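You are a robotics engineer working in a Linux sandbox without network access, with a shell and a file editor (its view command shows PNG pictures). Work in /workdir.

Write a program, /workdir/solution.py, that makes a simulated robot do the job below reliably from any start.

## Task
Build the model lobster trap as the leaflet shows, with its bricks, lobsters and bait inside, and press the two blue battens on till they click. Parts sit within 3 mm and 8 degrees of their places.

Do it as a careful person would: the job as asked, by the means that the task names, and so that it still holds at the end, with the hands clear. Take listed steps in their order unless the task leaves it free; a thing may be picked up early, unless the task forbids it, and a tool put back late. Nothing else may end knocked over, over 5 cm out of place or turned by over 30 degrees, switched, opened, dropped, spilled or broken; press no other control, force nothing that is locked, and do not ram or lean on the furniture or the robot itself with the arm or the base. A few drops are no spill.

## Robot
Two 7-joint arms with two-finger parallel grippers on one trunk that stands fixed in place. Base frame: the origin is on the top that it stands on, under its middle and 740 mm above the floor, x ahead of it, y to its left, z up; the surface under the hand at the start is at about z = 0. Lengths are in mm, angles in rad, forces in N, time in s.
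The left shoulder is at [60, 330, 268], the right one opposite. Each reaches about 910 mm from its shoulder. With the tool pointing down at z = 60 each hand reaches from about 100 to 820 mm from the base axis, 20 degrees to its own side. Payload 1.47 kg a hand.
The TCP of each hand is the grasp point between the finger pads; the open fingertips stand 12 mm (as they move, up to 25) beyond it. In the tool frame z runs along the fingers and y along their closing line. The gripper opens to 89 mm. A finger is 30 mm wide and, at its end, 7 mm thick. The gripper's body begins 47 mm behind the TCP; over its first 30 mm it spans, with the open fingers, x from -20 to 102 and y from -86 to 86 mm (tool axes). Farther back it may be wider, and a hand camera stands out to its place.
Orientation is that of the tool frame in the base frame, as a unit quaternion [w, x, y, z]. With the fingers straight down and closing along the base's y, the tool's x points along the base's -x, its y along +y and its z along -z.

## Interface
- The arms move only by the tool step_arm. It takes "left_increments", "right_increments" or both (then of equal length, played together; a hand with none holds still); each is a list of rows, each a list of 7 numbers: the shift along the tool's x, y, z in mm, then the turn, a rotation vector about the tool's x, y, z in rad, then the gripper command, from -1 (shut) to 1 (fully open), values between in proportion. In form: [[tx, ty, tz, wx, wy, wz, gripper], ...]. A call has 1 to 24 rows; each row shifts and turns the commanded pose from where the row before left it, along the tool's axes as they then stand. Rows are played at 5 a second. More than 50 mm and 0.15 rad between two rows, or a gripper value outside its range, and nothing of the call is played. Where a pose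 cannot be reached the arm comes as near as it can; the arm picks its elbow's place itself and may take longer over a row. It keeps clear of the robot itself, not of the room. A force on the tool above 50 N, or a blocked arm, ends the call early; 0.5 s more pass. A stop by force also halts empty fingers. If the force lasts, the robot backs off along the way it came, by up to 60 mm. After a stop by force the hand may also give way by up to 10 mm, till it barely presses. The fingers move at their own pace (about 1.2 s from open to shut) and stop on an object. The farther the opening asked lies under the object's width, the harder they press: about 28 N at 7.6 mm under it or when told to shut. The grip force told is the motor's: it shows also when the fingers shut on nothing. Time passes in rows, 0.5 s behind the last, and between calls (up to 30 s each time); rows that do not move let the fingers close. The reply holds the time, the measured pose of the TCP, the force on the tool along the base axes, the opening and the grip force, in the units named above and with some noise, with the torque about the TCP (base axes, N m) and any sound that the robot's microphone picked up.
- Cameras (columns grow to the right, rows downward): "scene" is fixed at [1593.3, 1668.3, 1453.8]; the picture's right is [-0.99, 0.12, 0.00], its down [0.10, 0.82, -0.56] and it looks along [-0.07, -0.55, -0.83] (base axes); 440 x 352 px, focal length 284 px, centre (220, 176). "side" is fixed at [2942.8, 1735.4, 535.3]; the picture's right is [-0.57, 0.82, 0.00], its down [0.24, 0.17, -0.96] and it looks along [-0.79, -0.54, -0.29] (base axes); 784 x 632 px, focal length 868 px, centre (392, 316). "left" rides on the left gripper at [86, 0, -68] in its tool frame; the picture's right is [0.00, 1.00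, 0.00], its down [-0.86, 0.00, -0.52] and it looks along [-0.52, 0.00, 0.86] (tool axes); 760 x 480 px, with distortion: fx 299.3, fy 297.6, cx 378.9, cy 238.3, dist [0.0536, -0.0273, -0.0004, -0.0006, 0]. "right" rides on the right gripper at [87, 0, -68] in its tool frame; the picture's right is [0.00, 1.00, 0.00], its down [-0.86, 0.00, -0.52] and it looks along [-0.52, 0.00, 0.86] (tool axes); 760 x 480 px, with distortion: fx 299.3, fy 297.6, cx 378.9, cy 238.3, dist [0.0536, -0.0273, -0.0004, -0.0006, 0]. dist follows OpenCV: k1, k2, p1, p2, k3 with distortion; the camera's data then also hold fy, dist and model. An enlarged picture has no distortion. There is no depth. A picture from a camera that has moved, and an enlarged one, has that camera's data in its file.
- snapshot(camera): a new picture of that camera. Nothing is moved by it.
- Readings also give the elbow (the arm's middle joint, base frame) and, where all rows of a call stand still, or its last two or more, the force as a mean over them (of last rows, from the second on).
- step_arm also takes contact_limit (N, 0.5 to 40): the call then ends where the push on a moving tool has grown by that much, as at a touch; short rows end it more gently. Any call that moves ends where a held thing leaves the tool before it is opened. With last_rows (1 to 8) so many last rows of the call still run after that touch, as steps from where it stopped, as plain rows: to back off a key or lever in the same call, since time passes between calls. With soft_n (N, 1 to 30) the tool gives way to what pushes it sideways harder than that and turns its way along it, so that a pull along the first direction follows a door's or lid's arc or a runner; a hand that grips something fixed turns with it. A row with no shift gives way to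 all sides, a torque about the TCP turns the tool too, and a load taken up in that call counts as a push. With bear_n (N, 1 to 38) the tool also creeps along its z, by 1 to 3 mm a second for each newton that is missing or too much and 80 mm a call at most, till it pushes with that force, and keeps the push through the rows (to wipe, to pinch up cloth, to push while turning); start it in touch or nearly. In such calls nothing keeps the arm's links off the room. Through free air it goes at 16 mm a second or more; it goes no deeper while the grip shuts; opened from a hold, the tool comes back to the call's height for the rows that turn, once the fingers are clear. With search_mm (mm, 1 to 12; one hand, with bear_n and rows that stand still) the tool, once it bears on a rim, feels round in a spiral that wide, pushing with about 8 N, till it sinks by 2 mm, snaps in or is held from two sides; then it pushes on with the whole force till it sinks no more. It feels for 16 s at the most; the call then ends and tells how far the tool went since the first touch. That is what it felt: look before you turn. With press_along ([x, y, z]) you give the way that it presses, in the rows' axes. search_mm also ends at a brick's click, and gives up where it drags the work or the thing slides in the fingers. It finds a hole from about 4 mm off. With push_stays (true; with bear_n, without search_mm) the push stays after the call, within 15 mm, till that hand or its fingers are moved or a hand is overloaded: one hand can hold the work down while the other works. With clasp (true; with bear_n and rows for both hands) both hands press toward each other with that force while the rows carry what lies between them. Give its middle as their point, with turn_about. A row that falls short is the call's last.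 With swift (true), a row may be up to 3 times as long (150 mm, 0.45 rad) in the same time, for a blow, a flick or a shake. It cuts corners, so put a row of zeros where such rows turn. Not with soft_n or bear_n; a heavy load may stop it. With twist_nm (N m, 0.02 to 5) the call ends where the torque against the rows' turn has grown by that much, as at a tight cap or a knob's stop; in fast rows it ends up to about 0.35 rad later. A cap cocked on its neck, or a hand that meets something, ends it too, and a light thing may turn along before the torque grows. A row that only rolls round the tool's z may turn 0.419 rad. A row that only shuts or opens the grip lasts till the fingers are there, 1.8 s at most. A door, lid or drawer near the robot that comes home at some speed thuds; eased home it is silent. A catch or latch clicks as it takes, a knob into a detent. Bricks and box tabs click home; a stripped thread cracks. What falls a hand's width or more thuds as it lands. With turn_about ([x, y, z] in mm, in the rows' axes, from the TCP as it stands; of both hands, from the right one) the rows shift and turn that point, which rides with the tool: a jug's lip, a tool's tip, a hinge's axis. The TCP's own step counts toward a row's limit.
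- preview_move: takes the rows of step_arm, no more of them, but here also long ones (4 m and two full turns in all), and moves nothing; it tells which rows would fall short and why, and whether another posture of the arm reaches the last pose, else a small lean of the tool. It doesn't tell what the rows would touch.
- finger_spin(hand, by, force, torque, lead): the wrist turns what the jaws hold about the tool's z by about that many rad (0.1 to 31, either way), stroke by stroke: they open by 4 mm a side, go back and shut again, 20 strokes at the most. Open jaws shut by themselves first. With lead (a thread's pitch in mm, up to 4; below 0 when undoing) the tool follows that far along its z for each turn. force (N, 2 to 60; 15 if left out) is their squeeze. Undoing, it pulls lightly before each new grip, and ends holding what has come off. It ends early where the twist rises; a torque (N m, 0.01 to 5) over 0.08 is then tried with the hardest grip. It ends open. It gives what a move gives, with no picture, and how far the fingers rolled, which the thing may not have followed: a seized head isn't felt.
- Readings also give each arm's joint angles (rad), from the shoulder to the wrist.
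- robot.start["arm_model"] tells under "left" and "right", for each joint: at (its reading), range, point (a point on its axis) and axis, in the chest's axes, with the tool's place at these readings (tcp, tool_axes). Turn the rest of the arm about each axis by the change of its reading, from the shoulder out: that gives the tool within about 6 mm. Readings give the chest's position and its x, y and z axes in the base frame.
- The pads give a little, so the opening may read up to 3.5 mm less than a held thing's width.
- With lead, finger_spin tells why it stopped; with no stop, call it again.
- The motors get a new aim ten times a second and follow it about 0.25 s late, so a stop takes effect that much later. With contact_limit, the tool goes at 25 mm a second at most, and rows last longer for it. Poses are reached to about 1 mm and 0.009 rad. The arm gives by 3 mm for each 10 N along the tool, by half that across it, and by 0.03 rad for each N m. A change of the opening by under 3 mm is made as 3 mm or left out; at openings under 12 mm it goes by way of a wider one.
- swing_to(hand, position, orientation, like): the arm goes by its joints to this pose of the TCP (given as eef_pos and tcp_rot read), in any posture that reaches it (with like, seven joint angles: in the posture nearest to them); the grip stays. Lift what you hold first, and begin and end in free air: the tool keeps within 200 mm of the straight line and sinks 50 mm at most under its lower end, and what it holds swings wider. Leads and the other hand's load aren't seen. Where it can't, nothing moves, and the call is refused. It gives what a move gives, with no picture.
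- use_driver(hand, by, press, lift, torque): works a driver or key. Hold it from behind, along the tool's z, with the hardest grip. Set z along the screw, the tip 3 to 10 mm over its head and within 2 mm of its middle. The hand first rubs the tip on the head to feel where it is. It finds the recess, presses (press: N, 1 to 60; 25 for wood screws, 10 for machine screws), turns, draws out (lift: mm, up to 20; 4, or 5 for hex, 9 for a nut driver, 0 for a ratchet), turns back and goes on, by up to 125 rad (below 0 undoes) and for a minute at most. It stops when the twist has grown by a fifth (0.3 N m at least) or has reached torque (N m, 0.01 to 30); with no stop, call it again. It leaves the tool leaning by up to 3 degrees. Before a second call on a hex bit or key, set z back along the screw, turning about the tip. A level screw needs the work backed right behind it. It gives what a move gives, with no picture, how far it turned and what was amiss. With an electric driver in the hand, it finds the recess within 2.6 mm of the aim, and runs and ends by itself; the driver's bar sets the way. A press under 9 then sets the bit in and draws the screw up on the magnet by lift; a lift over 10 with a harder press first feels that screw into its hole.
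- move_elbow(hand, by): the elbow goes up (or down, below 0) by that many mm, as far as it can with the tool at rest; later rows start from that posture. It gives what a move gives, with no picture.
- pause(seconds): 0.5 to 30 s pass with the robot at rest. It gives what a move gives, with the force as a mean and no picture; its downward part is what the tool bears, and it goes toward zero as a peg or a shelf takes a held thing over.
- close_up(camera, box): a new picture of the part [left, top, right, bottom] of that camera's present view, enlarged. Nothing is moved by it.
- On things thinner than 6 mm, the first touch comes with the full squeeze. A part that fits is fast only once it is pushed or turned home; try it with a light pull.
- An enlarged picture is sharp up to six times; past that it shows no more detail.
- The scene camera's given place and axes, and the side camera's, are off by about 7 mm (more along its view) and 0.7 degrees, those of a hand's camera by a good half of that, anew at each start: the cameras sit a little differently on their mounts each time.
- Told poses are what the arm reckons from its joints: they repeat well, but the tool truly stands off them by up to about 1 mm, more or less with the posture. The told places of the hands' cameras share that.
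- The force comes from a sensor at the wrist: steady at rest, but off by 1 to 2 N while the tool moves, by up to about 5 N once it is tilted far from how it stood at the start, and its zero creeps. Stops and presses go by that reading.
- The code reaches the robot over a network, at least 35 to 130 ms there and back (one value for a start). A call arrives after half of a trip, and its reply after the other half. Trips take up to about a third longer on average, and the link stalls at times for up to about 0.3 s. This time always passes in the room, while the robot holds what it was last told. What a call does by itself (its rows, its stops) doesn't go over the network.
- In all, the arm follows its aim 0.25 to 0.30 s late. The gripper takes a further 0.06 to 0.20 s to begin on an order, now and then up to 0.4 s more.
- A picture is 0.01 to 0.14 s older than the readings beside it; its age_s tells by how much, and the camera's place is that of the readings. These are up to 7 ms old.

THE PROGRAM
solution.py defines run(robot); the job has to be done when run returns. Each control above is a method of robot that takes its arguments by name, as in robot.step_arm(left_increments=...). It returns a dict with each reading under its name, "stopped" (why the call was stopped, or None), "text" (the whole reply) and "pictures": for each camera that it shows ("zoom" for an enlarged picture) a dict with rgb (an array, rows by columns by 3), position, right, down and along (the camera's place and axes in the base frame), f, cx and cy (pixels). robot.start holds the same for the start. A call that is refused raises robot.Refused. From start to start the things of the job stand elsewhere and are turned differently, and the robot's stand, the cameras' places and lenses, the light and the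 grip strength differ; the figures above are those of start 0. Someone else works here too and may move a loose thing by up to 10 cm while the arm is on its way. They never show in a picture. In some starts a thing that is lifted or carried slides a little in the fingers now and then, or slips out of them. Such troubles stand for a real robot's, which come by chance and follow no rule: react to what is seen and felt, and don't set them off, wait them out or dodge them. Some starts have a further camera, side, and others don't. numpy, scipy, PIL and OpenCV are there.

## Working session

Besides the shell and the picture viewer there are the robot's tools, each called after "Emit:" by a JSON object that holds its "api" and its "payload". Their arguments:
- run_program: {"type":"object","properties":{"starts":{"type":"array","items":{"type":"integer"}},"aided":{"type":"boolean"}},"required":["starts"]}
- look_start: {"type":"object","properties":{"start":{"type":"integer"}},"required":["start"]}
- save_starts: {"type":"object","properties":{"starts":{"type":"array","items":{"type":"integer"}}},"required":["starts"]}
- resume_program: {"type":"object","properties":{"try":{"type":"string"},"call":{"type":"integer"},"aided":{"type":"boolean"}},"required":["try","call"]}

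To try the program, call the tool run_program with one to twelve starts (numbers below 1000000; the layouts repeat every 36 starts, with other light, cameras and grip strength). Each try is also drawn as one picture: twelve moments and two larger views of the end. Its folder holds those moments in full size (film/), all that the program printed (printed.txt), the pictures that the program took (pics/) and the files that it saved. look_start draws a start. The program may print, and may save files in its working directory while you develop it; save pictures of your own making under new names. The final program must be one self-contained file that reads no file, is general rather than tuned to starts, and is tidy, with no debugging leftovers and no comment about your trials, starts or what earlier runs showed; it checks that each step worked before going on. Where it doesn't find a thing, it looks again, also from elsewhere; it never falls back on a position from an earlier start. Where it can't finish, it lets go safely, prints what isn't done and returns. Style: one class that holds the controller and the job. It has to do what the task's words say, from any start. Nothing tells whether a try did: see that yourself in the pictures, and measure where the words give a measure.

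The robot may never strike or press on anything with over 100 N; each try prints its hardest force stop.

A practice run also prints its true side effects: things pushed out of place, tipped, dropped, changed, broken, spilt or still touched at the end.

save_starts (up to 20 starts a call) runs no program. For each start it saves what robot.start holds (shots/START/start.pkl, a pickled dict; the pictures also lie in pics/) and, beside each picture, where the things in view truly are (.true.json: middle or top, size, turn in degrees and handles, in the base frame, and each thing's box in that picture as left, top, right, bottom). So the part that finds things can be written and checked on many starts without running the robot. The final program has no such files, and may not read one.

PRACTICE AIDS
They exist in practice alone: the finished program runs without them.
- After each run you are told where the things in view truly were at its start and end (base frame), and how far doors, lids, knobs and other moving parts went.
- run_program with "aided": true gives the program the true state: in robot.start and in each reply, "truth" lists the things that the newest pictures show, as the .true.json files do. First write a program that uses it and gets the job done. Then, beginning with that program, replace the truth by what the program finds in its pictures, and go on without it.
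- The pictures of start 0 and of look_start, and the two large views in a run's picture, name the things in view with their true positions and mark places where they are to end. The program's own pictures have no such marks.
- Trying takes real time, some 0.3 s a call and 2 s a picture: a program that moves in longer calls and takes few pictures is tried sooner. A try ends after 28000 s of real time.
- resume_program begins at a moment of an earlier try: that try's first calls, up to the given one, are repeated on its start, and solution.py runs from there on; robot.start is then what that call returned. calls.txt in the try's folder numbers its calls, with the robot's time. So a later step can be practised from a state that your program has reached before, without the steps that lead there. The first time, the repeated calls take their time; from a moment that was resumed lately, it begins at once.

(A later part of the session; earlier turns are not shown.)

```bash
cd /workdir && sed -n 1,450p src/f_job.py
```

```text
# ---------------------------------------------------------------- the controller and the job

HANDS = {"left": 1, "right": -1}
DOWN = np.diag([-1.0, 1.0, -1.0])
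REACH = np.array([(60, -760), (920, -760), (920, 760), (60, 760)], np.float32)
CRUISE = 140
SWING_LEVEL = 330
MOST_SWIVEL, MOST_SAG = 1.3, 130
MEETING = np.array([480.0, 0, 200])
SEEN, SURE = 0.7, 0.85
ATTEMPTS = 10
TRUNK = shape([lathe(0, 0, [(60, 0), (60, 900)], 8)] + [lathe(60, 330 * s, [(65, 0), (65, 300)], 8) for s in SIDES])
FIXTURES = {"leaflet": 1, "tray": 2}
STOCK = {**FIXTURES, **{name: len(KINDS[name].seats) for name in PARTS}}


class Setback(Exception):
    """Something did not go as planned."""


class NoWay(Setback):
    """An arm can't get to a pose."""


class DeadEnd(Exception):
    """The job can't be finished."""


def other(hand):
    return "left" if hand == "right" else "right"


def middle_of(thing):
    return apply(thing.pose, thing.sort.shape.middle)


def corners_of(thing, margin=0):
    """The corners of a thing's bounding box, widened by a margin."""
    corners = thing.sort.shape.corners
    return apply(thing.pose, box(*zip(corners.min(0) - margin, corners.max(0) + margin), spacing=1e3).corners)


def seated(sort, where, seat):
    """Whether a part sits in a seat; a batten stands a little proud till it is pressed."""
    return pose_gap(sort, where, seat) < (4 if sort.name == "batten" else 3)


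def levelled(where):
    """The nearest pose that stands level on the table."""
    return pose(where[:3, 3] * (1, 1, 0), yaw=np.arctan2(where[1, 0], where[0, 0]))


class TrapBuilder:
    """Builds the model lobster trap: one hand carries each part while the camera of the other one watches."""

    def __init__(self, robot):
        start = robot.start
        chest = pose(start["chest position"], upright(np.transpose(start["chest axes"])))
        self.robot = robot
        self.readings = dict(start)
        self.arm = {hand: arm_of(start["arm_model"][hand], chest) for hand in HANDS}
        self.lens = {hand: start["pictures"][hand] for hand in HANDS}
        self.mount = {hand: np.zeros(6) for hand in HANDS}
        self.cast = {hand: np.zeros(2) for hand in HANDS}
        self.aim = {hand: self.tool(hand) for hand in HANDS}
        self.opening = dict.fromkeys(HANDS, OPEN)
        self.things = []
        self.floor = None
        self.assembly = KINDS["floor"].shape
        self.table = REACH
        self.bare_table = None
        self.load = None
        self.focus = MEETING
        self.shunned = []
        self.clicked = False

    # ------------------------------------------------------------ readings and what is known

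    def call(self, control, **arguments):
        """Uses one of the robot's controls, listens for a click, and notices a part that has left the fingers."""
        try:
            reply = getattr(self.robot, control)(**arguments)
        except self.robot.Refused as refusal:
            raise NoWay(f"{control} was refused: {refusal}") from refusal
        self.readings.update(reply)
        heard = " ".join(line for line in reply["text"].splitlines() if line.startswith("heard"))
        self.clicked = self.clicked or "snap" in heard or "click" in heard
        load = self.load
        if load and self.readings[load.hand + "_finger_gap"] < load.gap / 2:
            self.load, self.focus = None, self.tool(load.hand)[:3, 3]
            self.forget([load.thing])
            raise Setback(f"the {load.thing.sort.name} slipped out of the fingers")
        return reply

    def tool(self, hand):
        w, x, y, z = self.readings[hand + "_tcp_rot"]
        return pose(self.readings[hand + "_eef_pos"], Rotation.from_quat([x, y, z, w]).as_matrix())

    def joints(self, hand):
        return np.array(self.readings[hand + "_joint angles"], float)

    def gap(self, hand):
        return int(np.clip(round(self.readings[hand + "_finger_gap"]), 0, OPEN))

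    def carries(self, hand):
        return self.load is not None and self.load.hand == hand

    def bodies(self, *skipped):
        """Shapes and poses of the things that stand somewhere, but for the skipped ones."""
        skipped += (self.load.thing,) if self.load else ()
        return [(thing.sort.shape, thing.pose) for thing in self.things if all(thing is not s for s in skipped)]

    def screens(self, point, *skipped):
        """The bodies that may hide something near a point."""
        return [(form, where, 0) for form, where in self.bodies(*skipped)
                if np.linalg.norm(apply(where, form.middle) - point) < form.radius + 220]

    def loose(self, name=None):
        return [thing for thing in self.things
                if thing.seat is None and thing is not self.floor and name in (None, thing.sort.name)]

    def built(self):
        """The wooden parts of the trap as far as it stands."""
        return [self.floor] + [thing for thing in self.things if thing.seat is not None and thing.sort.shape.colours == WOOD]

    def note(self, sort, where, stray=False):
        self.things.append(Record(sort=sort, pose=where, seat=None, stray=stray))
        return self.things[-1]

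    def forget(self, things):
        self.things = [thing for thing in self.things if all(thing is not lost for lost in things)]

    def move_floor(self, where):
        self.floor.pose = levelled(where)
        for thing in self.things:
            if thing.seat is not None:
                thing.pose = self.floor.pose @ thing.seat

    # ------------------------------------------------------------ moving the arms

    def send(self, hand, rows, **options):
        """Plays twists as rows and tells whether all of them ran."""
        grip = 2 * self.opening[hand] / OPEN - 1
        rows, stopped = [[*map(float, row), grip] for row in rows], None
        for first in range(0, len(rows), 24):
            stopped = stopped or self.call("step_arm", **{hand + "_increments": rows[first:first + 24]}, **options)["stopped"]
        if stopped:
            self.aim[hand] = self.tool(hand)
        return not stopped

    def play(self, hand, path, **options):
        start, self.aim[hand] = self.aim[hand], path[-1]
        return self.send(hand, [twist_between(a, b) for a, b in zip([start] + path, path)], **options)

    def feel_to(self, hand, target, step=5.0, force=8):
        """Moves slowly from where the tool truly is to a pose, and tells whether nothing was touched on the way."""
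        self.aim[hand] = self.tool(hand)
        return self.play(hand, glide(self.aim[hand], target, step), contact_limit=force)

    def set_fingers(self, hand, opening):
        self.opening[hand] = opening
        self.send(hand, np.zeros((1, 6)))

    def outline(self, hand):
        """Points on the hand and on what it carries, in the tool's axes."""
        points = [thinned(part, 250) for part in hand_points(self.gap(hand), self.gap(hand))]
        if self.carries(hand):
            form = self.load.thing.sort.shape
            points.append(apply(self.load.pose, np.vstack([form.corners, thinned(form.edges[:, :3], 150)])))
        return np.vstack(points)

    def lifted(self, hand, tool, level=CRUISE):
        """A tool pose, raised till all of the hand and its load is above a level."""
        return shifted(tool, Z * max(0, level - apply(tool, self.outline(hand))[:, 2].min()))

    def balls(self, hand, joints):
        """Balls that cover an arm with its hand and load, for rows of joint angles."""
        own = HAND_BALLS
        if self.carries(hand):
            corners = corners_of(Record(sort=self.load.thing.sort, pose=self.load.pose))
            own = np.vstack([own, np.c_[corners, np.full(len(corners), 20)]])
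        arm = self.arm[hand]
        return np.concatenate([link_balls(arm, joints), moved_balls(arm_state(arm, joints)[0], own)], 1)

    def tall(self):
        """Balls along the upper edges of the leaflet, which stands as high as the shoulders."""
        points = np.vstack([apply(sheet.pose, sheet.sort.shape.edges[::5, :3]) for sheet in self.loose("leaflet")] + [Z * 1e4])
        return np.pad(points[points[:, 2] > 170], ((0, 0), (0, 1)))

    def surroundings(self):
        """Height maps that keep the hands, and the arms' links, off everything that stands round them."""
        bodies = self.bodies()
        return relief(bodies + [(TRUNK, pose())], (400, 0), 900, 10, 18), relief(bodies, (400, 0), 900, 15, 62)

    def margins(self, hand, tools, joints, grounds, others):
        """For poses of an arm: how far (mm) it stays above the things, off the other arm's balls and off the leaflet."""
        points, balls = self.outline(hand), self.balls(hand, joints)
        links = balls[:, 6:19, :3] - Z * balls[:, 6:19, 3:]
        above = headroom(grounds[0], np.array([apply(tool, points) for tool in tools]))
        above = np.minimum(above, headroom(grounds[1], links) + 15)
        return above, ball_gap(balls, others), link_gap(self.arm[hand], joints, self.tall())

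    def route(self, hand, target, spacing, berth):
        """A path to a pose above the things that the arm can follow freely, or None.
        It keeps a spacing from the other arm, and ends a berth away from the leaflet."""
        arm, start, grounds = self.arm[hand], self.aim[hand], self.surroundings()
        others = self.balls(other(hand), self.joints(other(hand))[None])[0]
        _, (spaced,), (offset,) = self.margins(hand, [start], self.joints(hand)[None], grounds, others)
        least = min(0.1, leeway(arm, self.joints(hand)) - 0.01)
        for level, winding in product((CRUISE, 210, 310), (0, 1, -1)):
            up, over = self.lifted(hand, start, level), self.lifted(hand, target, level)
            rise, across = glide(start, up, 25) + [up], glide(up, over, 42, winding) + [over]
            path = rise + across + glide(over, target, 25) + [target]
            joints = follow(arm, self.joints(hand), path)
            if joints is None or leeway(arm, joints).min() < least or abs(joints[-1, 2]) > MOST_SWIVEL:
                continue
            clear, apart, off = self.margins(hand, path, joints, grounds, others)
            if clear[len(rise):].min() > 12 and apart.min() > min(spacing, spaced - 2) and off[-1] > berth \
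                    and off.min() > min(5, offset - 1, berth) and sag(arm, joints[-1]) < MOST_SAG:
                return path
        return None

    def swing(self, hand, target, swivel=0.0):
        """Goes to a pose by the joints, into a new posture."""
        x, y, z, w = Rotation.from_matrix(target[:3, :3]).as_quat().tolist()
        like = postures(self.arm[hand], target[None], swivel)[0][0].tolist()
        reply = self.call("swing_to", hand=hand, position=target[:3, 3].tolist(), orientation=[w, x, y, z], like=like)
        self.aim[hand] = self.tool(hand) if reply["stopped"] else target
        if reply["stopped"]:
            raise Setback(reply["stopped"])

    def rise(self, hand, level=CRUISE):
        """Lifts the hand straight up, slowly at first, to a level and clear of what stands round it."""
        level = max(level, relief(self.bodies(), self.aim[hand][:3, 3], 45, 5, 5).heights.max() + 15)
        top = self.lifted(hand, self.aim[hand], level)
        heights = np.cumsum(np.minimum(3 * 1.3 ** np.arange(30), 25))
        path = [shifted(self.aim[hand], Z * z) for z in heights[heights < top[2, 3] - self.aim[hand][2, 3]]]
        if not self.play(hand, path + [top, top]):
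            raise Setback("the hand was stopped while it rose")
        self.aim[hand] = self.tool(hand)

    def retreat(self, hand):
        """Draws an empty hand away from what lies between its fingers."""
        if abs(self.aim[hand][2, 1]) > 0.1:
            self.feel_to(hand, backed(self.aim[hand], 100))
        self.rise(hand)

    def raise_elbow(self, hand):
        """Brings the elbow back on top, unless that takes the arm close to the leaflet."""
        arm, joints = self.arm[hand], self.joints(hand)
        way = np.linspace(joints, postures(arm, self.aim[hand][None])[0][0], 4)
        gaps, low = link_gap(arm, way, self.tall()), sag(arm, joints)
        if (2 if gaps[0] < 45 else 6) < low < MOST_SAG and gaps[1:].min() > min(gaps[0], 20) and abs(joints[2]) < MOST_SWIVEL:
            self.call("move_elbow", hand=hand, by=float(low + 10))

    def travel(self, hand, target, make_way=True):
        """Goes to a pose above the things. If need be the other arm makes way, and this one swings into a new posture."""
        (joints,), _, (gap,) = clear_postures(self.arm[hand], target[None], self.tall())
        spacing, berth = 20, min(10, gap - 4)
        path = self.route(hand, target, spacing, berth)
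        if path is None and make_way and not self.carries(other(hand)):
            crowded = np.linalg.norm((target[:3, 3] - self.arm[other(hand)].points[0])[:2]) < 290
            self.park(other(hand), False, crowded)
            spacing = 0 if crowded else spacing
            path = self.route(hand, target, spacing, berth)
        if path is None:
            high = self.lifted(hand, target, SWING_LEVEL)
            out = (high[:3, 3] - self.arm[hand].points[0]) * (1, 1, 0)
            self.rise(hand, SWING_LEVEL)
            self.swing(hand, shifted(high, -unit(out) * max(np.linalg.norm(out) - 570, 0)), joints[2])
            path = self.route(hand, target, spacing, berth - 6)
        if path is None or not self.play(hand, path) or np.linalg.norm((self.tool(hand) - target)[:3, 3]) > 15:
            self.aim[hand] = self.tool(hand)
            raise NoWay("there is no free way for the arm")
        self.raise_elbow(hand)

    @contextmanager
    def trying(self, tool):
        """Shuns a tool pose from now on if what is done there fails."""
        try:
            yield
        except Setback:
            self.shunned.append(tool)
            raise

    def park(self, hand, make_way=True, far=False):
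        """Takes a hand out of the way; far, the whole arm leans aside and leaves room round its shoulder."""
        place = np.multiply((-20, 790, 490) if far else (380, 520, 380), (1, HANDS[hand], 1))
        options = np.array([pose(place, DOWN, yaw) for yaw in np.arange(12) * np.pi / 6])
        joints, room = postures(self.arm[hand], options)
        target = options[np.argmin(np.abs(joints[:, 6] - self.joints(hand)[6]) + 100 * (room < 0.3))]
        if far:
            self.rise(hand, SWING_LEVEL)
            self.swing(hand, target)
        else:
            self.travel(hand, target, make_way)

    # ------------------------------------------------------------ looking

    def look(self, hand, points=None):
        """A view from a hand's camera, enlarged to hold the points."""
        lens = self.lens[hand]
        size = np.array(lens["rgb"].shape[1::-1])
        low, high = np.zeros(2), size
        if points is not None:
            local = apply(invert(self.tool(hand) @ CAMERA), points)
            pixels = np.clip(local[:, :2] / np.maximum(local[:, 2:], 1) * lens["f"] + (lens["cx"], lens["cy"]), 0, size)
            half = size / 2 * np.clip(((np.ptp(pixels, axis=0) + 30) / size).max(), 0.2, 1)
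            centre = np.clip((pixels.min(0) + pixels.max(0)) / 2, half, size - half)
            low, high = centre - half, centre + half
        box_ = [int(round(value)) for value in (*low, *high)]
        picture = self.call("close_up", camera=hand, box=box_)["pictures"]["zoom"]
        blockers = [(hand_shape(self.gap(each)), self.tool(each), 1.5) for each in HANDS]
        view = view_of(picture, blockers + [(CAMERA_SHAPE, self.tool(other(hand)), 3)])
        view.hand, view.pose, view.cast = hand, twisted(view.told, self.mount[hand]), self.cast[hand]
        return view

    def viewpoints(self, hand, point, distances, elevations, others):
        """The poses from which a hand's camera can look at a point, with the arm's joint angles and leeway there."""
        tools = np.array([looking(point, distance, heading, np.radians(elevation), 0.1) for distance in distances
                          for elevation in elevations for heading in np.arange(18) * np.pi / 9])
        joints, room = postures(self.arm[hand], tools)
        clear, apart, off = self.margins(hand, tools, joints, self.surroundings(), others)
        good = (room > 0.25) & (clear > 25) & (apart > 35) & (off > 15)
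        return tools[good], joints[good], room[good]

    def inspect(self, point, radius, count=3, hands=None):
        """Views of a spot from several sides, taken by the hand that gets round it best."""
        others = self.balls(self.load.hand, self.joints(self.load.hand)[None])[0] if self.load else np.zeros((1, 4))
        for farther, elevation in ((1, 62), (1.3, 50), (1.6, 72)):
            options = {hand: self.viewpoints(hand, point, [farther * max(280, 1.8 * radius)], [elevation], others)
                       for hand in hands or HANDS if not self.carries(hand)}
            hand = max(options, key=lambda each: len(options[each][0]) + np.tanh(HANDS[each] * point[1] / 200) * 4)
            tools, joints, _ = options[hand]
            if len(tools) > 2:
                break
        order = np.argsort(joints[:, 6] * (1 if self.joints(hand)[6] < 0 else -1))
        self.opening[hand], views = OPEN, []
        for k in sorted({int((n + 0.5) * len(order) / count) for n in range(count)}) if len(order) else ():
            with suppress(NoWay):
                self.travel(hand, tools[order[k]])
                views.append(self.look(hand, point + circle(radius, 12)))
        return views

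    def overview(self):
        """Views of the whole table from high above."""
        views = []
        for hand in HANDS:
            self.opening[hand] = OPEN
            self.rise(hand, 360)
        tours = {hand: [looking(np.array([500, side * 270, 0]), 520, np.radians(-side * heading), np.radians(70), 0.1)
                        for heading in (35, 120, 210, 300)] for hand, side in HANDS.items()}
        for hand in sorted(HANDS, key=lambda each: -HANDS[each] * self.aim[each][1, 3]):
            self.swing(hand, tours[hand][0])
        for hand in HANDS:
            for tool in tours[hand]:
                self.travel(hand, tool)
                views.append(self.look(hand))
            self.cast[hand][:] = colour_cast(views[-len(tours[hand]):])
            self.park(hand)
        return views

    def calibrate(self, views):
        """Learns from views of the floor how the two cameras sit on their mounts."""
        form, where, sights = self.assembly, self.floor.pose, []
        for view in views:
            others = self.screens(where[:3, 3], *self.built())
            fit = fit_pose(form, where, [view], others, doubt(where, 6, 0.5, 0.012, 0.002))
            fit = fit_pose(form, fit.pose, [view], others, doubt(where, 1.5, 2, 0.004, 0.006))
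            if fit.count > 200 and fit.share > 0.4:
                fit.pose = view.told @ invert(view.pose) @ fit.pose
                sights.append((view.hand, view.told, fit))
        if len({hand for hand, _, _ in sights}) < 2:
            raise Setback("the cameras don't both show the trap's floor")
        self.mount, where = mount_errors(sights, where)
        self.move_floor(where)
        for view in views:
            view.pose = twisted(view.told, self.mount[view.hand])

    def inset(self, point):
        """How far a point lies inside the table's outline."""
        return cv2.pointPolygonTest(np.float32(self.table), (float(point[0]), float(point[1])), True)

    def in_trap(self, point):
        return (np.abs(apply(invert(self.floor.pose), point)) < np.abs(self.assembly.corners).max(0))[:2].all()

    def area_round(self, point, radius):
        """The part of the table round a point."""
        disc = np.float32((point + circle(radius, 12))[:, :2])
        size, outline = cv2.intersectConvexConvex(disc, np.float32(self.table))
        return outline.reshape(-1, 2) if size > radius ** 2 / 2 else disc

    def find_floor(self, views, area, least=0.3):
        """Looks for the trap in an area and tells whether it is there."""
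        fits = locate(kind("floor", self.assembly, usual=[pose()]), 1, views, area, [])
        if not fits or fits[0].share < least:
            return False
        self.floor = self.floor or self.note(KINDS["floor"], fits[0].pose)
        self.move_floor(fits[0].pose)
        return True

    def missing(self, name):
        return STOCK[name] - sum(thing.sort.name == name for thing in self.things)

    def gather(self, scenes, names, least=SEEN, fallen=False):
        """Looks in scenes (views, area) for the things of these names that aren't known yet. Gives the doubtful finds."""
        added, finds = True, []
        while added:
            others, added, finds = [(form, where, 0) for form, where in self.bodies()], False, []
            for sort in map(KINDS.get, names):
                for views, area in [scene for scene in scenes if scene[0] and self.missing(sort.name)]:
                    fits = [fit for fit in locate(sort, self.missing(sort.name), views, area, others)
                            if not self.in_trap(apply(fit.pose, sort.shape.middle))]
                    if fallen and sort.seats and not (fits and grade(fits[0]) > SURE + 0.1):
                        fits += locate_fallen(sort, views, area, others)
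                    finds += [(sort, fit) for fit in fits if self.inset(apply(fit.pose, sort.shape.middle)) > 10]
            # an end frame has nearly all the edges of the net frame, so it gets the first claim on a place
            finds.sort(key=lambda find: 0.08 * (find[0].name == "net frame") - grade(find[1]))
            for sort, fit in finds:
                if self.missing(sort.name) and grade(fit) > (SURE if added else least) and \
                        not overlap(sort.shape, fit.pose, self.bodies()):
                    added = bool(self.note(sort, fit.pose, fallen))
        return [Record(sort=sort, pose=fit.pose) for sort, fit in finds if sort.seats and grade(fit) > 0.55]

    def survey(self):
        """Finds the trap's floor, the trays, the leaflet and the parts."""
        self.forget(self.loose())
        wide = self.overview()
        self.table = table_outline(wide, REACH)
        if not self.find_floor(wide, self.table):
            raise Setback("the trap's floor isn't to be seen")
        self.calibrate(wide)
        self.gather([(wide, self.table)], FIXTURES)
        self.calibrate(wide + [view for hand in HANDS for view in self.inspect(middle_of(self.floor), 160, 2, [hand])])
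        self.bare_table = plan_view(wide, REACH, 0, ("table",))[..., 2] > 0.1
        scenes = [(self.inspect(middle_of(tray), 230), self.area_round(middle_of(tray), 340)) for tray in self.loose("tray")]
        self.forget(self.loose("tray"))
        self.gather(scenes, PARTS)
        self.gather(scenes, ("tray",))
        self.gather([(wide, self.table)], ("tray",))

    def review(self, point, radius=200, count=3, least=SURE):
        """Looks afresh at all that stands round a point, and more closely at a doubtful find."""
        point = np.r_[point[:2], 20]
        views = self.inspect(point, radius, count)
        if not views:
            return
        scenes = [(views, self.area_round(point, radius + 60))]
```

```bash
cd /workdir && sed -n 451,901p src/f_job.py
```

```text
        if np.linalg.norm((middle_of(self.floor) - point)[:2]) < radius + 50:
            fit = self.fit_trap(views, 3, self.floor.pose)
            if fit.share > 0.5 or not self.find_floor(views, self.area_round(point, radius + 150), max(fit.share + 0.1, 0.4)):
                self.move_floor(fit.pose if fit.share > 0.35 else self.floor.pose)
        near = [thing for thing in self.loose() if np.linalg.norm((middle_of(thing) - point)[:2]) < radius
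                and not (self.load and thing is self.load.thing)]
        gone = [thing for thing in near if not (self.refind(thing, views) if thing.stray else self.refit(thing, views, 2))]
        self.forget(gone)
        self.gather(scenes, FIXTURES)
        for thing in gone:
            if thing.sort.name in FIXTURES and self.missing(thing.sort.name):
                self.things.append(thing)
        doubtful = self.gather(scenes, PARTS, least, True)
        if doubtful and least == SURE:
            self.review(middle_of(doubtful[0]), doubtful[0].sort.shape.radius + 55, 4, (SEEN + SURE) / 2)

    def refit(self, thing, views, shift):
        """Corrects a standing thing's place from views, and tells whether they show it there."""
        fit = fit_pose(thing.sort.shape, thing.pose, views, self.screens(middle_of(thing), thing),
                       standing_doubt(thing.sort, thing.pose, shift, False))
        if grade(fit) > SEEN:
            thing.pose = fit.pose
        return grade(fit) > SEEN

    def refind(self, thing, views):
        """The same for a thing that may have shifted or tipped in any way."""
        form, others = thing.sort.shape, self.screens(middle_of(thing), thing)
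        fit = settle(thing.sort, fit_pose(form, thing.pose, views, others, free_doubt(form, thing.pose, 3)), views, others)
        thing.pose = fit.pose
        return grade(fit) > SURE

    def search(self, name):
        """Looks all over the table, from near the last trouble outward, till no part of a name is missing."""
        spots = [np.array([x, y, 0.0]) for x in (270, 560) for y in (-460, -150, 150, 460) if self.inset((x, y)) > -100]
        for count in (3, 4):
            for spot in sorted(spots, key=lambda each: np.linalg.norm(each - self.focus)):
                if self.missing(name):
                    self.review(spot, count=count)
        if self.missing(name):
            raise DeadEnd(f"a {name} isn't to be found")

    # ------------------------------------------------------------ choosing how to move a part

    def stance(self, thing, where, among=None):
        grounds = grounds_at(self.bodies(thing), apply(where, thing.sort.shape.middle))
        return stance(thing.sort, where, grounds, self.tall(), self.arm, self.shunned, among)

    def table_room(self, thing):
        """For each cell of the table, how far it is from the table's edge and from anything but one thing."""
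        rows, columns = self.bare_table.shape
        heights = relief(self.bodies(thing) + [(TRUNK, pose())], REACH.min(0) + 760, 760, CELL, 0).heights[:columns, :rows]
        return cv2.distanceTransform(np.uint8(self.bare_table.T & (heights == 0)), cv2.DIST_L2, 5) * CELL

    def free_spots(self, thing, axes, room, hands):
        """For each hand, the two best poses in its reach in which a part that is turned so would lie on the bare table.
        Each comes with the room round it."""
        form, spots = thing.sort.shape, []
        points, half = (thinned(form.edges[:, :3], 120) - form.middle) @ axes.T, int(form.radius / CELL) + 1
        footprint = np.zeros((2 * half + 1,) * 2, np.uint8)
        footprint[tuple(np.rint(points[:, :2] / CELL).astype(int).T + half)] = 1
        room = cv2.erode(room, footprint, borderValue=0).ravel()[self.bare_table.T.ravel()]
        places, height = REACH.min(0) + CELL * np.argwhere(self.bare_table.T), -((form.corners - form.middle) @ axes[2]).min()
        for hand in hands:
            merits = np.minimum(room, 70) - 500 * (room < 10)
            merits -= 0.2 * np.abs(np.linalg.norm(places - self.arm[hand].points[0, :2], axis=1) - 430)
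            for _ in range(2):
                best = np.argmax(merits)
                spots.append((placed(thing.sort, axes, np.r_[places[best], height]), room[best]))
                merits[np.linalg.norm(places - places[best], axis=1) < 100] = -np.inf
        return spots

    def layings(self, thing, take, turns, drop):
        """Transfers that let a part go a little above the bare table in one of some turns; in batches, the best spots first."""
        room, hands = self.table_room(thing), sorted(HANDS, key=lambda each: -HANDS[each] * middle_of(thing)[1])
        for spots in zip(*(self.free_spots(thing, axes, room, hands) for axes in turns)):
            stances = [self.stance(thing, shifted(where, Z * drop), take) for where, around in spots if around >= 10]
            yield [plan for each in stances for plan in islice(transfers(thing.sort, take, each, HANDS), 1)]

    def handover(self, thing, take, give):
        """Two transfers that bring a part to its goal by way of the other hand, or None."""
        pairs = []
        for giver, side in HANDS.items():
            for yaw in (0, -0.5, 0.5):
                via = self.stance(thing, placed(thing.sort, turn(Z * yaw) @ turn(X * side * np.pi / 4), MEETING))
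                seconds = list(islice(transfers(thing.sort, via, give, [other(giver)]), 0, 150, 3))
                pairs += islice(([first, second] for first in islice(transfers(thing.sort, take, via, [giver]), 0, 200, 4)
                                 for second in seconds if hands_apart(first, second)), 1)
        return min(pairs, key=lambda pair: pair[0].cost + pair[1].cost, default=None)

    def detour(self, thing, take, give):
        """A transfer that lays a part on a free spot, turned so that it can be brought to its goal from there; or None.
        Failing that, one that lets it tip over there."""
        sort, spins = thing.sort, [turn(Z * k * np.pi / 4) for k in range(8)]
        for drop in (0, 8):
            for firsts in self.layings(thing, take, [spin @ rest[:3, :3] for spin in spins for rest in sort.rests], drop):
                options = [(first.cost + 1.5 * second.cost, first) for first in firsts for second in islice(
                    transfers(sort, self.stance(thing, shifted(first.goal, -Z * drop), give), give, HANDS), 1)]
                if options:
                    return [min(options, key=lambda option: option[0])[1]]
        for tilt in (0.6, 1.25):
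            leans = [turn(axis * tilt) @ sort.rests[0][:3, :3] for axis in (X, -X, Y, -Y)[:2 if sort.shape.radius > 60 else 4]]
            for firsts in self.layings(thing, take, [spin @ lean for spin in spins for lean in leans], 9):
                if firsts:
                    return [min(firsts, key=lambda first: first.cost)]
        return None

    def choose(self, sort, goal):
        """The next part of a sort, its transfers, and whether they end at the goal. Stray parts go first."""
        for stray in (True, False):
            things, options = [thing for thing in self.loose(sort.name) if thing.stray == stray], []
            gives = [self.stance(thing, goal) for thing in things]
            for thing, give in zip(things, gives):
                options += [(thing, plan) for plan in islice(transfers(sort, self.stance(thing, thing.pose, give), give, HANDS), 1)]
            if options:
                thing, plan = min(options, key=lambda option: option[1].cost)
                return thing, [plan], True
            for thing, give in zip(things, gives):
                take = self.stance(thing, thing.pose)
                plans = self.handover(thing, take, give) if sort.shape.radius > 60 else None
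                plans = plans or self.detour(thing, take, give)
                if plans:
                    return thing, plans, len(plans) == 2
        self.focus = middle_of(self.loose(sort.name)[0])
        raise Setback(f"the fingers can't get at the {sort.name}")

    # ------------------------------------------------------------ taking a part

    def standoff(self, thing, plan):
        """How far the hand has to be backed from a hold for its fingers to be clear of the part."""
        way = (backed(plan.tool, 1) - plan.tool)[:3, 3]
        fingers = apply(thing.pose @ plan.flip @ plan.hold, hand_points(plan.opening, plan.opening)[0])
        return max((corners_of(thing) @ way).max() + 10 - (fingers @ way).min(), 15)

    def seize(self, thing, plan, check):
        """Goes down onto the planned hold, with a last check of the part's place on the way, and shuts the fingers."""
        hand, above = plan.hand, self.standoff(thing, plan)

        def approach(distance, step=5.0):
            return self.feel_to(hand, backed(thing.pose @ plan.flip @ plan.hold, distance), step)

        if not approach(above):
            raise Setback(f"something is in the way to the {thing.sort.name}")
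        check()
        if not (approach(above - 6) and approach(0, 3.5)):
            raise Setback(f"the fingers don't get round the {thing.sort.name}")
        self.set_fingers(hand, 0)
        gap = self.readings[hand + "_finger_gap"]
        if not max(plan.width - 5, 2) < gap < plan.width + 2.5:
            self.set_fingers(hand, plan.opening)
            raise Setback(f"the fingers didn't get hold of the {thing.sort.name}")
        thing.stray = True
        self.load = Record(hand=hand, thing=thing, pose=invert(plan.hold), gap=gap, width=plan.width, seat=None, tries=0,
                           origin=self.tool(hand) @ invert(plan.hold))

    def pick(self, thing, plan, watched):
        """Takes a part up. If its goal is to be watched, the other hand goes there first."""
        hand, planned, self.focus = plan.hand, thing.pose, middle_of(thing)

        def check(shift=1.5):
            if not self.refit(thing, [self.look(hand, corners_of(thing, 25))], shift) or \
                    pose_gap(thing.sort, thing.pose, planned) > 8:
                raise Setback(f"the {thing.sort.name} isn't where it was")

        with self.trying(plan.tool):
            self.opening[hand] = plan.opening
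            self.travel(hand, self.lifted(hand, backed(plan.tool, self.standoff(thing, plan))))
            if watched:
                with suppress(NoWay):
                    self.watch(other(hand), thing.sort, plan.goal, plan.hold)
            check(3)
            self.seize(thing, plan, check)
        self.rise(hand)

    def hand_over(self, first, second):
        """Passes the carried part to the other hand."""
        load, thing, form = self.load, self.load.thing, self.load.thing.sort.shape

        def check():
            sigma = doubt(thing.pose, 1.5, 1.5, 0.01, 0.01, form.middle)
            fit = fit_pose(form, thing.pose, [self.look(second.hand, corners_of(thing, 25))], [], sigma)
            thing.pose = fit.pose if grade(fit) > SEEN else thing.pose

        with self.trying(second.tool):
            self.travel(first.hand, first.goal @ invert(load.pose))
            self.opening[second.hand] = second.opening
            self.travel(second.hand, backed(second.tool, 120))
            thing.pose = self.tool(first.hand) @ load.pose
            if not self.fit_load([self.look(each, corners_of(thing, 25)) for each in HANDS]):
                raise Setback(f"the {thing.sort.name} isn't to be seen in the hand")
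            thing.pose, second.flip = self.tool(first.hand) @ load.pose, invert(first.goal) @ second.tool @ invert(second.hold)
            self.seize(thing, second, check)
        self.load.origin = self.free_spots(thing, second.goal[:3, :3], self.table_room(thing), [second.hand])[0][0]
        self.set_fingers(first.hand, slack_opening(first.width))
        self.retreat(first.hand)

    def fetch(self, sort, seat):
        """Gets a part of a sort into a hand, held so that it can go into the seat."""
        for _ in range(4):
            self.search(sort.name)
            thing, plans, final = self.choose(sort, self.floor.pose @ seat)
            self.pick(thing, plans[0], final and len(plans) == 1)
            if len(plans) == 2:
                self.hand_over(*plans)
            if final:
                self.load.seat = invert(self.floor.pose) @ plans[-1].goal
                return
            self.set_down(plans[0].goal)
            self.review(self.focus, sort.shape.radius + 90)
        raise Setback(f"the {sort.name} doesn't come to lie so that it can be fitted")

    # ------------------------------------------------------------ setting a part down

    def faces(self, hand, point):
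        """Whether a hand's camera has a point well in view."""
        x, y, z = apply(invert(self.aim[hand] @ CAMERA), point)
        return abs(x) < 0.4 * z and -0.3 * z < y < 0.22 * z and z < 600 and self.gap(hand) > 80

    def watch(self, hand, sort, goal, hold):
        """Puts a hand's camera where it tells most about a part that the other hand holds over its goal.
        Tells whether there is such a place."""
        worker, point, tool = other(hand), apply(goal, sort.shape.middle), goal @ hold
        stops = [shifted(tool, Z * z) for z in (0, 60, 130)]
        if not self.load:
            raised = shifted(self.aim[worker], Z * 70)
            stops += list(thinned(np.array([raised] + glide(raised, stops[-1], 100)), 6))
        joints = np.vstack([clear_postures(self.arm[worker], np.array(stops), self.tall())[0], self.joints(worker)])
        others = self.balls(worker, joints).reshape(-1, 4)
        tools, joints, room = self.viewpoints(hand, point, (330, 390, 470, 560), (35, 50), others)
        efforts = np.abs(joints - self.joints(hand)).max(1) / 25 + np.maximum(0, 0.5 - room)
        if self.faces(hand, point) and ball_gap(self.balls(hand, self.joints(hand)[None]), others)[0] > 30:
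            tools, efforts = np.concatenate([tools, self.aim[hand][None]]), np.r_[efforts, -0.15]
        if not len(tools):
            return False
        efforts += sum(np.linalg.norm((tools - failed)[:, :3, 3], axis=1) < 100 for failed in self.shunned)
        part, tool = (shifted(each, Z * (sort.entry + 8)) for each in (goal, tool))
        screens = [(hand_shape(self.gap(worker)), tool, 1.5), (CAMERA_SHAPE, tool, 3)] + self.screens(point)
        known = np.linalg.inv(held_doubt(sort, tool, invert(hold), 3, 2))
        known = known.T @ known + insight(sort.shape, part, (tool @ CAMERA)[:3, 3], screens)
        levers = np.array([np.c_[np.eye(3), np.cross(np.eye(3), corner).T][:2] for corner in thinned(sort.shape.corners, 12)])
        doubts = [np.trace(levers @ np.linalg.inv(known + insight(sort.shape, part, eye, screens)) @ levers.transpose(0, 2, 1),
                           axis1=1, axis2=2).mean() for eye in (tools @ CAMERA)[:, :3, 3]]
        best = np.argmin(0.5 * np.log(doubts) + efforts)
        if best < len(joints):
            self.opening[hand] = OPEN
            with self.trying(tools[best]):
                self.travel(hand, tools[best], False)
        return True

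    def fit_trap(self, views, shift, start):
        others = self.screens(start[:3, 3], *self.built())
        if self.load:
            others.append((self.load.thing.sort.shape, self.tool(self.load.hand) @ self.load.pose, 2))
        sigma = doubt(start, shift, min(shift, 1), shift / 200, min(shift, 1) / 300, self.assembly.middle)
        return fit_pose(self.assembly, start, views, others, sigma)

    def fit_load(self, views):
        """Measures how the part sits between the fingers, and tells whether the views show it."""
        load, tool = self.load, self.tool(self.load.hand)
        sort, screens, best = load.thing.sort, self.screens(tool[:3, 3]), None
        for slide, aside in ((0.7, 0.9), (4, 1.2), (12, 8)):
            if best is None or slide < 10 or grade(best) < SURE:
                fit = fit_pose(sort.shape, tool @ load.pose, views, screens, held_doubt(sort, tool, load.pose, slide, aside))
                best = fit if best is None or grade(fit) > grade(best) + 0.04 else best
        if grade(best) > SEEN:
            load.pose = invert(tool) @ best.pose
        return grade(best) > SEEN

    def link_views(self, views):
        """Fits the trap in the views of both hands. Gives the move that takes the second view to agree with the first."""
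        second = self.fit_trap(views[1:], 4, self.floor.pose)
        first = self.fit_trap(views[:1], 2, second.pose)
        if min(first.share, second.share) < 0.3:
            raise Setback("the trap isn't where it was")
        link = first.pose @ invert(second.pose)
        views[1].pose = link @ views[1].pose
        self.move_floor(first.pose)
        return link, first.pose

    def release(self):
        load, self.load = self.load, None
        load.thing.pose = self.tool(load.hand) @ load.pose
        self.focus = middle_of(load.thing)
        self.set_fingers(load.hand, slack_opening(load.width))
        self.retreat(load.hand)

    def set_down(self, goal):
        """Lowers the carried part onto a place till it touches, and lets it go."""
        hand, tool = self.load.hand, goal @ invert(self.load.pose)
        self.travel(hand, self.lifted(hand, tool))
        if self.feel_to(hand, shifted(tool, Z * 14)):
            self.feel_to(hand, shifted(tool, -Z * 1.5), 2.5, 4)
        self.release()

    def insert(self):
        """Lowers the carried part into its seat, steering by both cameras, and lets it go."""
        load, self.focus = self.load, middle_of(self.floor)
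        hand, thing, sort, seat = load.hand, load.thing, load.thing.sort, load.seat
        load.tries += 1
        self.travel(hand, self.lifted(hand, self.floor.pose @ seat @ invert(load.pose)))
        if not self.watch(other(hand), sort, self.floor.pose @ seat, invert(load.pose)):
            raise Setback("there is no place to watch from")
        thing.pose = self.tool(hand) @ load.pose
        views = [self.look(each, np.vstack([corners_of(thing, 15), corners_of(self.floor, 15)])) for each in (hand, other(hand))]
        link, trap = self.link_views(views)
        if not self.fit_load(views):
            raise Setback(f"the {sort.name} isn't to be seen in the hand")
        for attempt in range(3):
            if not self.feel_to(hand, shifted(trap @ seat @ invert(load.pose), Z * (sort.entry + 8))):
                raise Setback(f"something is in the way of the {sort.name}")
            thing.pose = self.tool(hand) @ load.pose
            points = np.vstack([corners_of(thing, 30), corners_of(Record(sort=sort, pose=trap @ seat), 50)])
            views = [self.look(each, points) for each in (hand, other(hand))]
            views[1].pose = link @ views[1].pose
            fit = self.fit_trap(views, 1.5, trap)
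            if fit.share < 0.3 or not self.fit_load(views):
                raise Setback(f"the {sort.name} or the trap has moved")
            trap = fit.pose
            self.move_floor(trap)
            if self.lower(trap @ seat @ invert(load.pose), attempt > 0):
                return self.release()
        self.shunned.append(self.aim[other(hand)])
        raise Setback(f"the {sort.name} doesn't go into its seat")

    def lower(self, goal, feel_round):
        """Brings the tool down to a pose and tells whether the carried part has gone home; if not, it is eased off."""
        hand, sort = self.load.hand, self.load.thing.sort
        enough = 4 if sort.name == "batten" else 2

        def short():
            return self.tool(hand)[2, 3] - goal[2, 3]

        self.feel_to(hand, shifted(goal, Z * (sort.entry + 2.5)), 2.5)
        self.feel_to(hand, shifted(goal, -Z * 1.5), 2.5, 6)
        if feel_round and short() > enough:
            self.send(hand, np.zeros((4, 6)), bear_n=8, search_mm=3, press_along=(-goal[2, :3]).tolist())
            self.aim[hand] = self.tool(hand)
        if enough - 0.5 < short() < sort.entry - 2:
            self.feel_to(hand, shifted(goal, -Z * 14), 1.5, 12)
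        if short() < enough:
            return True
        self.play(hand, glide(self.aim[hand], shifted(self.aim[hand], Z * 5), 2.5))
        return False

    def confirm(self, hand, thing, seat):
        """Checks with both cameras that a part sits in its seat."""
        sort = thing.sort
        thing.pose = self.floor.pose @ seat
        views = [self.look(each, corners_of(thing, 70)) for each in (hand, other(hand))]
        start = self.link_views(views)[1] @ seat
        fit = fit_pose(sort.shape, start, views, self.screens(middle_of(thing), thing),
                       doubt(start, 2, 2.5, 2 / sort.shape.radius, 3 / sort.shape.radius, sort.shape.middle))
        thing.pose = fit.pose
        if grade(fit) < SEEN or not seated(sort, fit.pose, start):
            raise Setback(f"the {sort.name} doesn't sit in its seat")

    def press(self, batten):
        """Presses on a batten with the shut fingertips, ever harder, till it clicks."""
        self.focus, along = middle_of(batten), batten.pose[:3, 0] * (1, 1, 0)
        tools = np.array([pose(self.focus + Z * (5 + tip_depth(0)), DOWN, np.arctan2(along[1], along[0]) + half)
                          for half in (0, np.pi)])
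        costs = {(hand, k): cost + np.linalg.norm((self.aim[hand] - tools[k]) / (1, 1, 1, 100))
                 for hand in HANDS for k, cost in enumerate(reach_costs(self.arm[hand], tools, self.tall()))}
        hand, k = min(costs, key=costs.get)
        self.set_fingers(hand, 0)
        for offset in (0, -36, 36):
            tool = shifted(tools[k], along * offset)
            self.travel(hand, self.lifted(hand, shifted(tool, Z * 16)))
            self.feel_to(hand, shifted(tool, Z * 5))
            self.feel_to(hand, shifted(tool, -Z * 14), 2, 6)
            for _ in range(12):
                if not self.clicked and np.linalg.norm(self.readings[hand + "_ft_force"]) < 41:
                    self.play(hand, [shifted(self.aim[hand], -Z * 3)] * 2)
            self.play(hand, glide(self.aim[hand], shifted(self.tool(hand), Z * 10), 5))
            self.rise(hand)
            if self.clicked:
                return
        raise Setback("the batten doesn't click")

    # ------------------------------------------------------------ the job

    def fit_in(self, sort, seat):
        """One attempt to get a part of a sort into a seat."""
        present = [thing for thing in self.loose(sort.name)
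                   if not self.load and seated(sort, thing.pose, self.floor.pose @ seat)]
        if not present:
            if not self.load:
                self.fetch(sort, seat)
            hand, present = self.load.hand, [self.load.thing]
            self.insert()
            if not (sort.name == "batten" and self.clicked):
                self.confirm(hand, present[0], seat)
        if sort.name == "batten" and not self.clicked:
            self.press(present[0])
        present[0].seat, present[0].pose = seat, self.floor.pose @ seat
        if sort.shape.colours == WOOD:
            self.assembly = joined([(each.sort.shape, invert(self.floor.pose) @ each.pose) for each in self.built()])

    def clear_hands(self, keep):
        """Brings both hands up; a carried part goes back over the place it came from, and down there unless it is kept."""
        for hand in sorted(HANDS, key=self.carries):
            self.aim[hand] = self.tool(hand)
            self.rise(hand) if self.carries(hand) else self.retreat(hand)
        if self.load and keep:
            self.travel(self.load.hand, self.lifted(self.load.hand, self.load.origin @ invert(self.load.pose)))
        elif self.load:
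            trouble = self.focus
            self.set_down(self.load.origin)
            self.review(self.focus)
            self.focus = trouble

    def recover(self):
        self.clear_hands(self.load is not None and self.load.seat is not None and self.load.tries < 3)
        if self.bare_table is not None:
            self.review(self.focus)

    def persist(self, action, *arguments):
        """Tries an action again and again, with a fresh look after each setback."""
        trouble = None
        for _ in range(ATTEMPTS):
            try:
                if trouble:
                    self.recover()
                return action(*arguments)
            except Setback as setback:
                trouble = setback
        raise DeadEnd(str(trouble))

    def stand_back(self):
        self.clear_hands(False)
        for hand in HANDS:
            self.opening[hand] = OPEN
            self.park(hand)

    def build(self):
        tasks = [(KINDS[name], seat) for name in PARTS for seat in KINDS[name].seats]
        try:
            self.persist(self.survey)
            while tasks:
                self.clicked, self.shunned = False, []
                self.persist(self.fit_in, *tasks[0])
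                del tasks[0]
        except DeadEnd as reason:
            print(f"Stopped because {reason}. Not fitted: {', '.join(sort.name for sort, _ in tasks)}.")
        try:
            self.persist(self.stand_back)
        except DeadEnd as reason:
            print(f"The hands couldn't be parked because {reason}.")


def run(robot):
    TrapBuilder(robot).build()
```

```bash
cd /workdir && cat src/z_dev.py build.py lg.sh sm.sh && ls runs | tail -30
```

```text
# ---- dev tail
import pickle as _pk, time as _t, traceback as _tb, resource as _rs, os as _os
cv2.setNumThreads(1)
np.set_printoptions(precision=2, suppress=True, linewidth=200)
_L = open('log.txt', 'w'); _F = open('fits.pkl', 'wb'); _P = _pk.Pickler(_F); _S = Record(calls=0, pics=0, depth=0, t=0, T0=_t.time(), fits=0, quiet=0)
def _log(*a):
    print('%d %.0f %.0f %.0f' % (_S.calls + CALL0, _S.t, _t.process_time(), _t.time() - _S.T0), ' ' * _S.depth, *a, file=_L, flush=True)
def _name(form):
    return next((n for n, k in KINDS.items() if k.shape is form), 'trap')
_fit = fit_pose
def fit_pose(form, start, views, others, sigma):
    f = _fit(form, start, views, others, sigma)
    if not _S.quiet:
        _P.dump((form, start, [(v.n, v.pose, v.cast) for v in views], list(others), sigma, f)); _F.flush()
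        d = apply(f.pose, form.middle) - apply(start, form.middle)
        _log('#%d' % _S.fits, _name(form), [v.n for v in views], 'sh %.2f ti %.2f n %d' % (f.share, f.tint, f.count), 'd', d, 'deg', np.degrees(turn_vector(f.pose[:3, :3] @ start[:3, :3].T)))
        _S.fits += 1
    return f
def _finder(inner, label):
    def outer(sort, *a):
        _S.quiet += 1; r = inner(sort, *a); _S.quiet -= 1; views = a[-3]
        if r: _P.dump((sort.shape, r[0].pose, [(v.n, v.pose, v.cast) for v in views], list(a[-1]), a[-2], r[0])); _F.flush(); _S.fits += 1
        _log(label, '#%d' % (_S.fits - 1) if r else '', sort.name, [v.n for v in views], ' '.join('%.2f/%.2f%s' % (f.share, f.tint, apply(f.pose, sort.shape.middle).round()) for f in r[:STOCK.get(sort.name, 1) + 1]))
        return r
    return outer
locate, locate_fallen = _finder(locate, 'locate'), _finder(locate_fallen, 'fallen')
_view_of = view_of
def view_of(picture, blockers):
    v = _view_of(picture, blockers); v.n = _S.pics; _S.pics += 1
    _P.dump(Record(n=v.n, picture={k: x for k, x in picture.items() if k != 'rgb'}, blockers=blockers)); _F.flush()
    return v
def _traced(name):
    inner = getattr(TrapBuilder, name)
    def outer(self, *a, **k):
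        _log(name, *[x if isinstance(x, (str, int, float)) else getattr(x, 'name', None) or (x[:3, 3] if getattr(x, 'shape', 0) == (4, 4) else x if getattr(x, 'shape', 0) == (3,) else '') for x in a]); _S.depth += 1
        try:
            return inner(self, *a, **k)
        except (Setback, DeadEnd) as e:
            if not getattr(e, 'told', 0): _log('SETBACK', e); e.told = 1
            raise
        finally:
            _S.depth -= 1
    setattr(TrapBuilder, name, outer)
for _n in 'survey review search fit_in fetch pick hand_over handover detour insert lower press confirm watch park swing inspect release set_down recover stand_back'.split():
    _traced(_n)
class Dev(TrapBuilder):
    dropping = None
    def call(self, control, **a):
        class Spy:
            Refused = robot_.Refused
            def __getattr__(_, name):
                def go(**a):
                    try: r = getattr(robot_, name)(**a)
                    except robot_.Refused: _S.calls += 1; raise
                    self.readings.update(r); self.told(name, a, r); return r
                return go
        self.robot = Spy()
        return super().call(control, **a)
    def told(self, control, a, r):
        _S.calls += 1; _S.t = r.get('time_s', _S.t)
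        extra = [l for l in r['text'].split('\n') if not l.startswith(('time_s', 'left_', 'right_', 'chest', 'left joints allow', 'right joints allow'))]
        if control == 'close_up':
            if r.get('truth'): _pk.dump(r['truth'], open('truth%d.pkl' % _S.pics, 'wb'))
            if any(l.startswith('heard') for l in extra): _log('> look', extra)
        else:
            h = a.get('hand') or ('left' if 'left_increments' in a else 'right')
            _log('>', control[:4], h[0], len(a.get(h + '_increments', ())), a.get('contact_limit', a.get('by', '')), np.array(r[h + '_eef_pos']), 'e', twist_between(self.aim[h], self.tool(h))[:3].round(1), 'F', np.array(r[h + '_ft_force']), 'g', r[h + '_finger_gap'], 'q3 %.2f q7 %.2f' % tuple(self.joints(h)[[2, 6]]), 'L%.0f' % ball_gap(link_balls(self.arm[h], self.joints(h)[None])[:, 1:], self.tall())[0], ' | '.join(extra).replace('the force on the tool changed by as much as was asked; the commanded pose now lies on the row\'s line, as far along as the tool got', 'TOUCH')[:300])
    def calibrate(self, views):
        _S.quiet += 1
        try: super().calibrate(views)
        finally: _S.quiet -= 1
        _log('mount', *[m * (1, 1, 1, 1e3, 1e3, 1e3) for m in self.mount.values()], middle_of(self.floor), *self.cast.values())
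    def choose(self, sort, goal):
        thing, plans, final = super().choose(sort, goal)
        for p in plans: _log('plan', p.hand, round(p.cost, 2), p.width, p.opening, middle_of(thing), 'z', p.tool[:3, 2], 'to', apply(p.goal, sort.shape.middle), 'z', (p.goal @ p.hold)[:3, 2], final)
        return thing, plans, final
    def insert(self):
        if self.load.thing.sort.name in DROP:
            DROP.remove(self.load.thing.sort.name); self.dropping = np.random.default_rng(int(abs(self.floor.pose[0, 3]) * 100) + len(DROP)).uniform(0.05, 0.75)
        return super().insert()
    def lower(self, goal, feel_round):
        return super().lower(shifted(goal, turn(Z * _S.calls) @ X * OFFSET * 0 + turn(Z * len(self.built())) @ X * OFFSET), feel_round)
    def play(self, hand, path, **options):
        if self.dropping and self.carries(hand):
            k = int(self.dropping * len(path)) + 1; self.dropping = None; _log('FORCED DROP')
            super().play(hand, path[:k], **options); self.set_fingers(hand, self.load.width + 8); self.set_fingers(hand, 0)
        return super().play(hand, path, **options)
    def state(self):
        return dict(things=[(t.sort.name, t.pose, t.seat, t.stray) for t in self.things], mount=self.mount, aim=self.aim, opening=self.opening, bare=np.packbits(self.bare_table), bshape=self.bare_table.shape, table=self.table, cast=self.cast,
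                    lens={h: {k: (v if k != 'rgb' else v.shape) for k, v in l.items()} for h, l in self.lens.items()}, arm=self.arm, readings={k: v for k, v in self.readings.items() if k.startswith(('left_', 'right_'))})
    def survey(self):
        if STATE is None: super().survey()
    def fit_in(self, sort, seat):
        if any(t.sort is sort and t.seat is not None and pose_gap(sort, t.seat, seat) < 1 for t in self.things): return
        if not self.load: _pk.dump(self.state(), open('state%d.pkl' % (_S.calls + CALL0), 'wb')); _log('STATE', _S.calls + CALL0, 'rss', _rs.getrusage(0).ru_maxrss >> 10)
        if sort.name == UNTIL: raise KeyboardInterrupt
        super().fit_in(sort, seat); _log('DONE', sort.name)
def run(robot):
    global robot_
    robot_ = robot
    if STATE is None: b = Dev(robot)
    else:
        s = _pk.loads(__import__('base64').b64decode(STATE)); b = Dev.__new__(Dev)
        b.readings, b.arm, b.mount, b.aim, b.opening, b.load = dict(robot.start), s['arm'], s['mount'], s['aim'], s['opening'], None
        b.lens = {h: dict(l, rgb=np.zeros(l['rgb'], np.uint8)) for h, l in s['lens'].items()}
        b.bare_table = np.unpackbits(s['bare'])[:np.prod(s['bshape'])].reshape(s['bshape']) > 0
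        b.table, b.cast, b.focus, b.shunned, b.clicked = s['table'], s['cast'], MEETING, [], False
        b.things = [Record(sort=KINDS[t[0]], pose=t[1], seat=t[2], stray=t[3:] == (True,)) for t in s['things']]; b.floor = next(t for t in b.things if t.sort.name == 'floor')
        b.assembly = joined([(t.sort.shape, invert(b.floor.pose) @ t.pose) for t in b.built()])
    try: b.build()
    except KeyboardInterrupt: pass
    except Exception: _log(_tb.format_exc()); print(_tb.format_exc()[-600:])
    _log('END rss', _rs.getrusage(0).ru_maxrss >> 10)
"build.py [final | until=NAME | state=PATH | drop=a,b]"
import sys,base64,re
a=dict(x.split('=') if '=' in x else (x,1) for x in sys.argv[1:])
s=''.join(open('/workdir/src/'+f+'.py').read() for f in 'a_geom b_parts c_arm d_sight e_plan f_job'.split())
if 'final' not in a:
    st=a.get('state')
    s+='\nUNTIL=%r\nSTATE=%r\nCALL0=%d\nDROP=%r\nOFFSET=%s\n'%(a.get('until'),st and base64.b64encode(open(st,'rb').read()).decode(),int(re.search(r'state(\d+)',st)[1]) if st else 0,[x for x in a.get('drop','').split(',') if x],a.get('offset',0))+open('/workdir/src/z_dev.py').read()
compile(s,'solution.py','exec'); open('/workdir/solution.py','w').write(s); print(len(s.splitlines()),'lines')
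lg () 
{ 
    awk -v a=$2 -v b=$3 '$1>=a && $1<=b' runs/$1/log.txt | grep -v "#[0-9]" | sed 's/  */ /g; s/^\([0-9]*\) [0-9]* [0-9]* [0-9]*/\1/; s/ e \[[^]]*\] F \[[^]]*\]//' | cut -c1-${4:-170}
}
#!/bin/bash
# sm.sh RUNPREFIX : setbacks and oddities per start
for d in runs/$1_start*; do echo "== $d $(tail -1 $d/log.txt | cut -c1-60) done $(grep -c DONE $d/log.txt) retries $(grep -c 'lower.*True' $d/log.txt)"; grep "SETBACK\|FORCED\|Error\|hand_over\|set_down\|leant\|stopped in.*force on the tool was\|blocked\|thud" $d/log.txt | sed 's/  */ /g' | cut -c1-${2:-150} | head -${3:-12}; done
015_start4
015_start6
015_start9
016_start23
017_start23
018_start6
019_start12
019_start13
019_start14
019_start15
019_start16
019_start17
019_start18
019_start19
019_start20
019_start23
019_start3
019_start6
023_start100
023_start102
023_start132
023_start133
023_start137
023_start19
023_start21
023_start26
023_start27
023_start39
023_start53
023_start59
```

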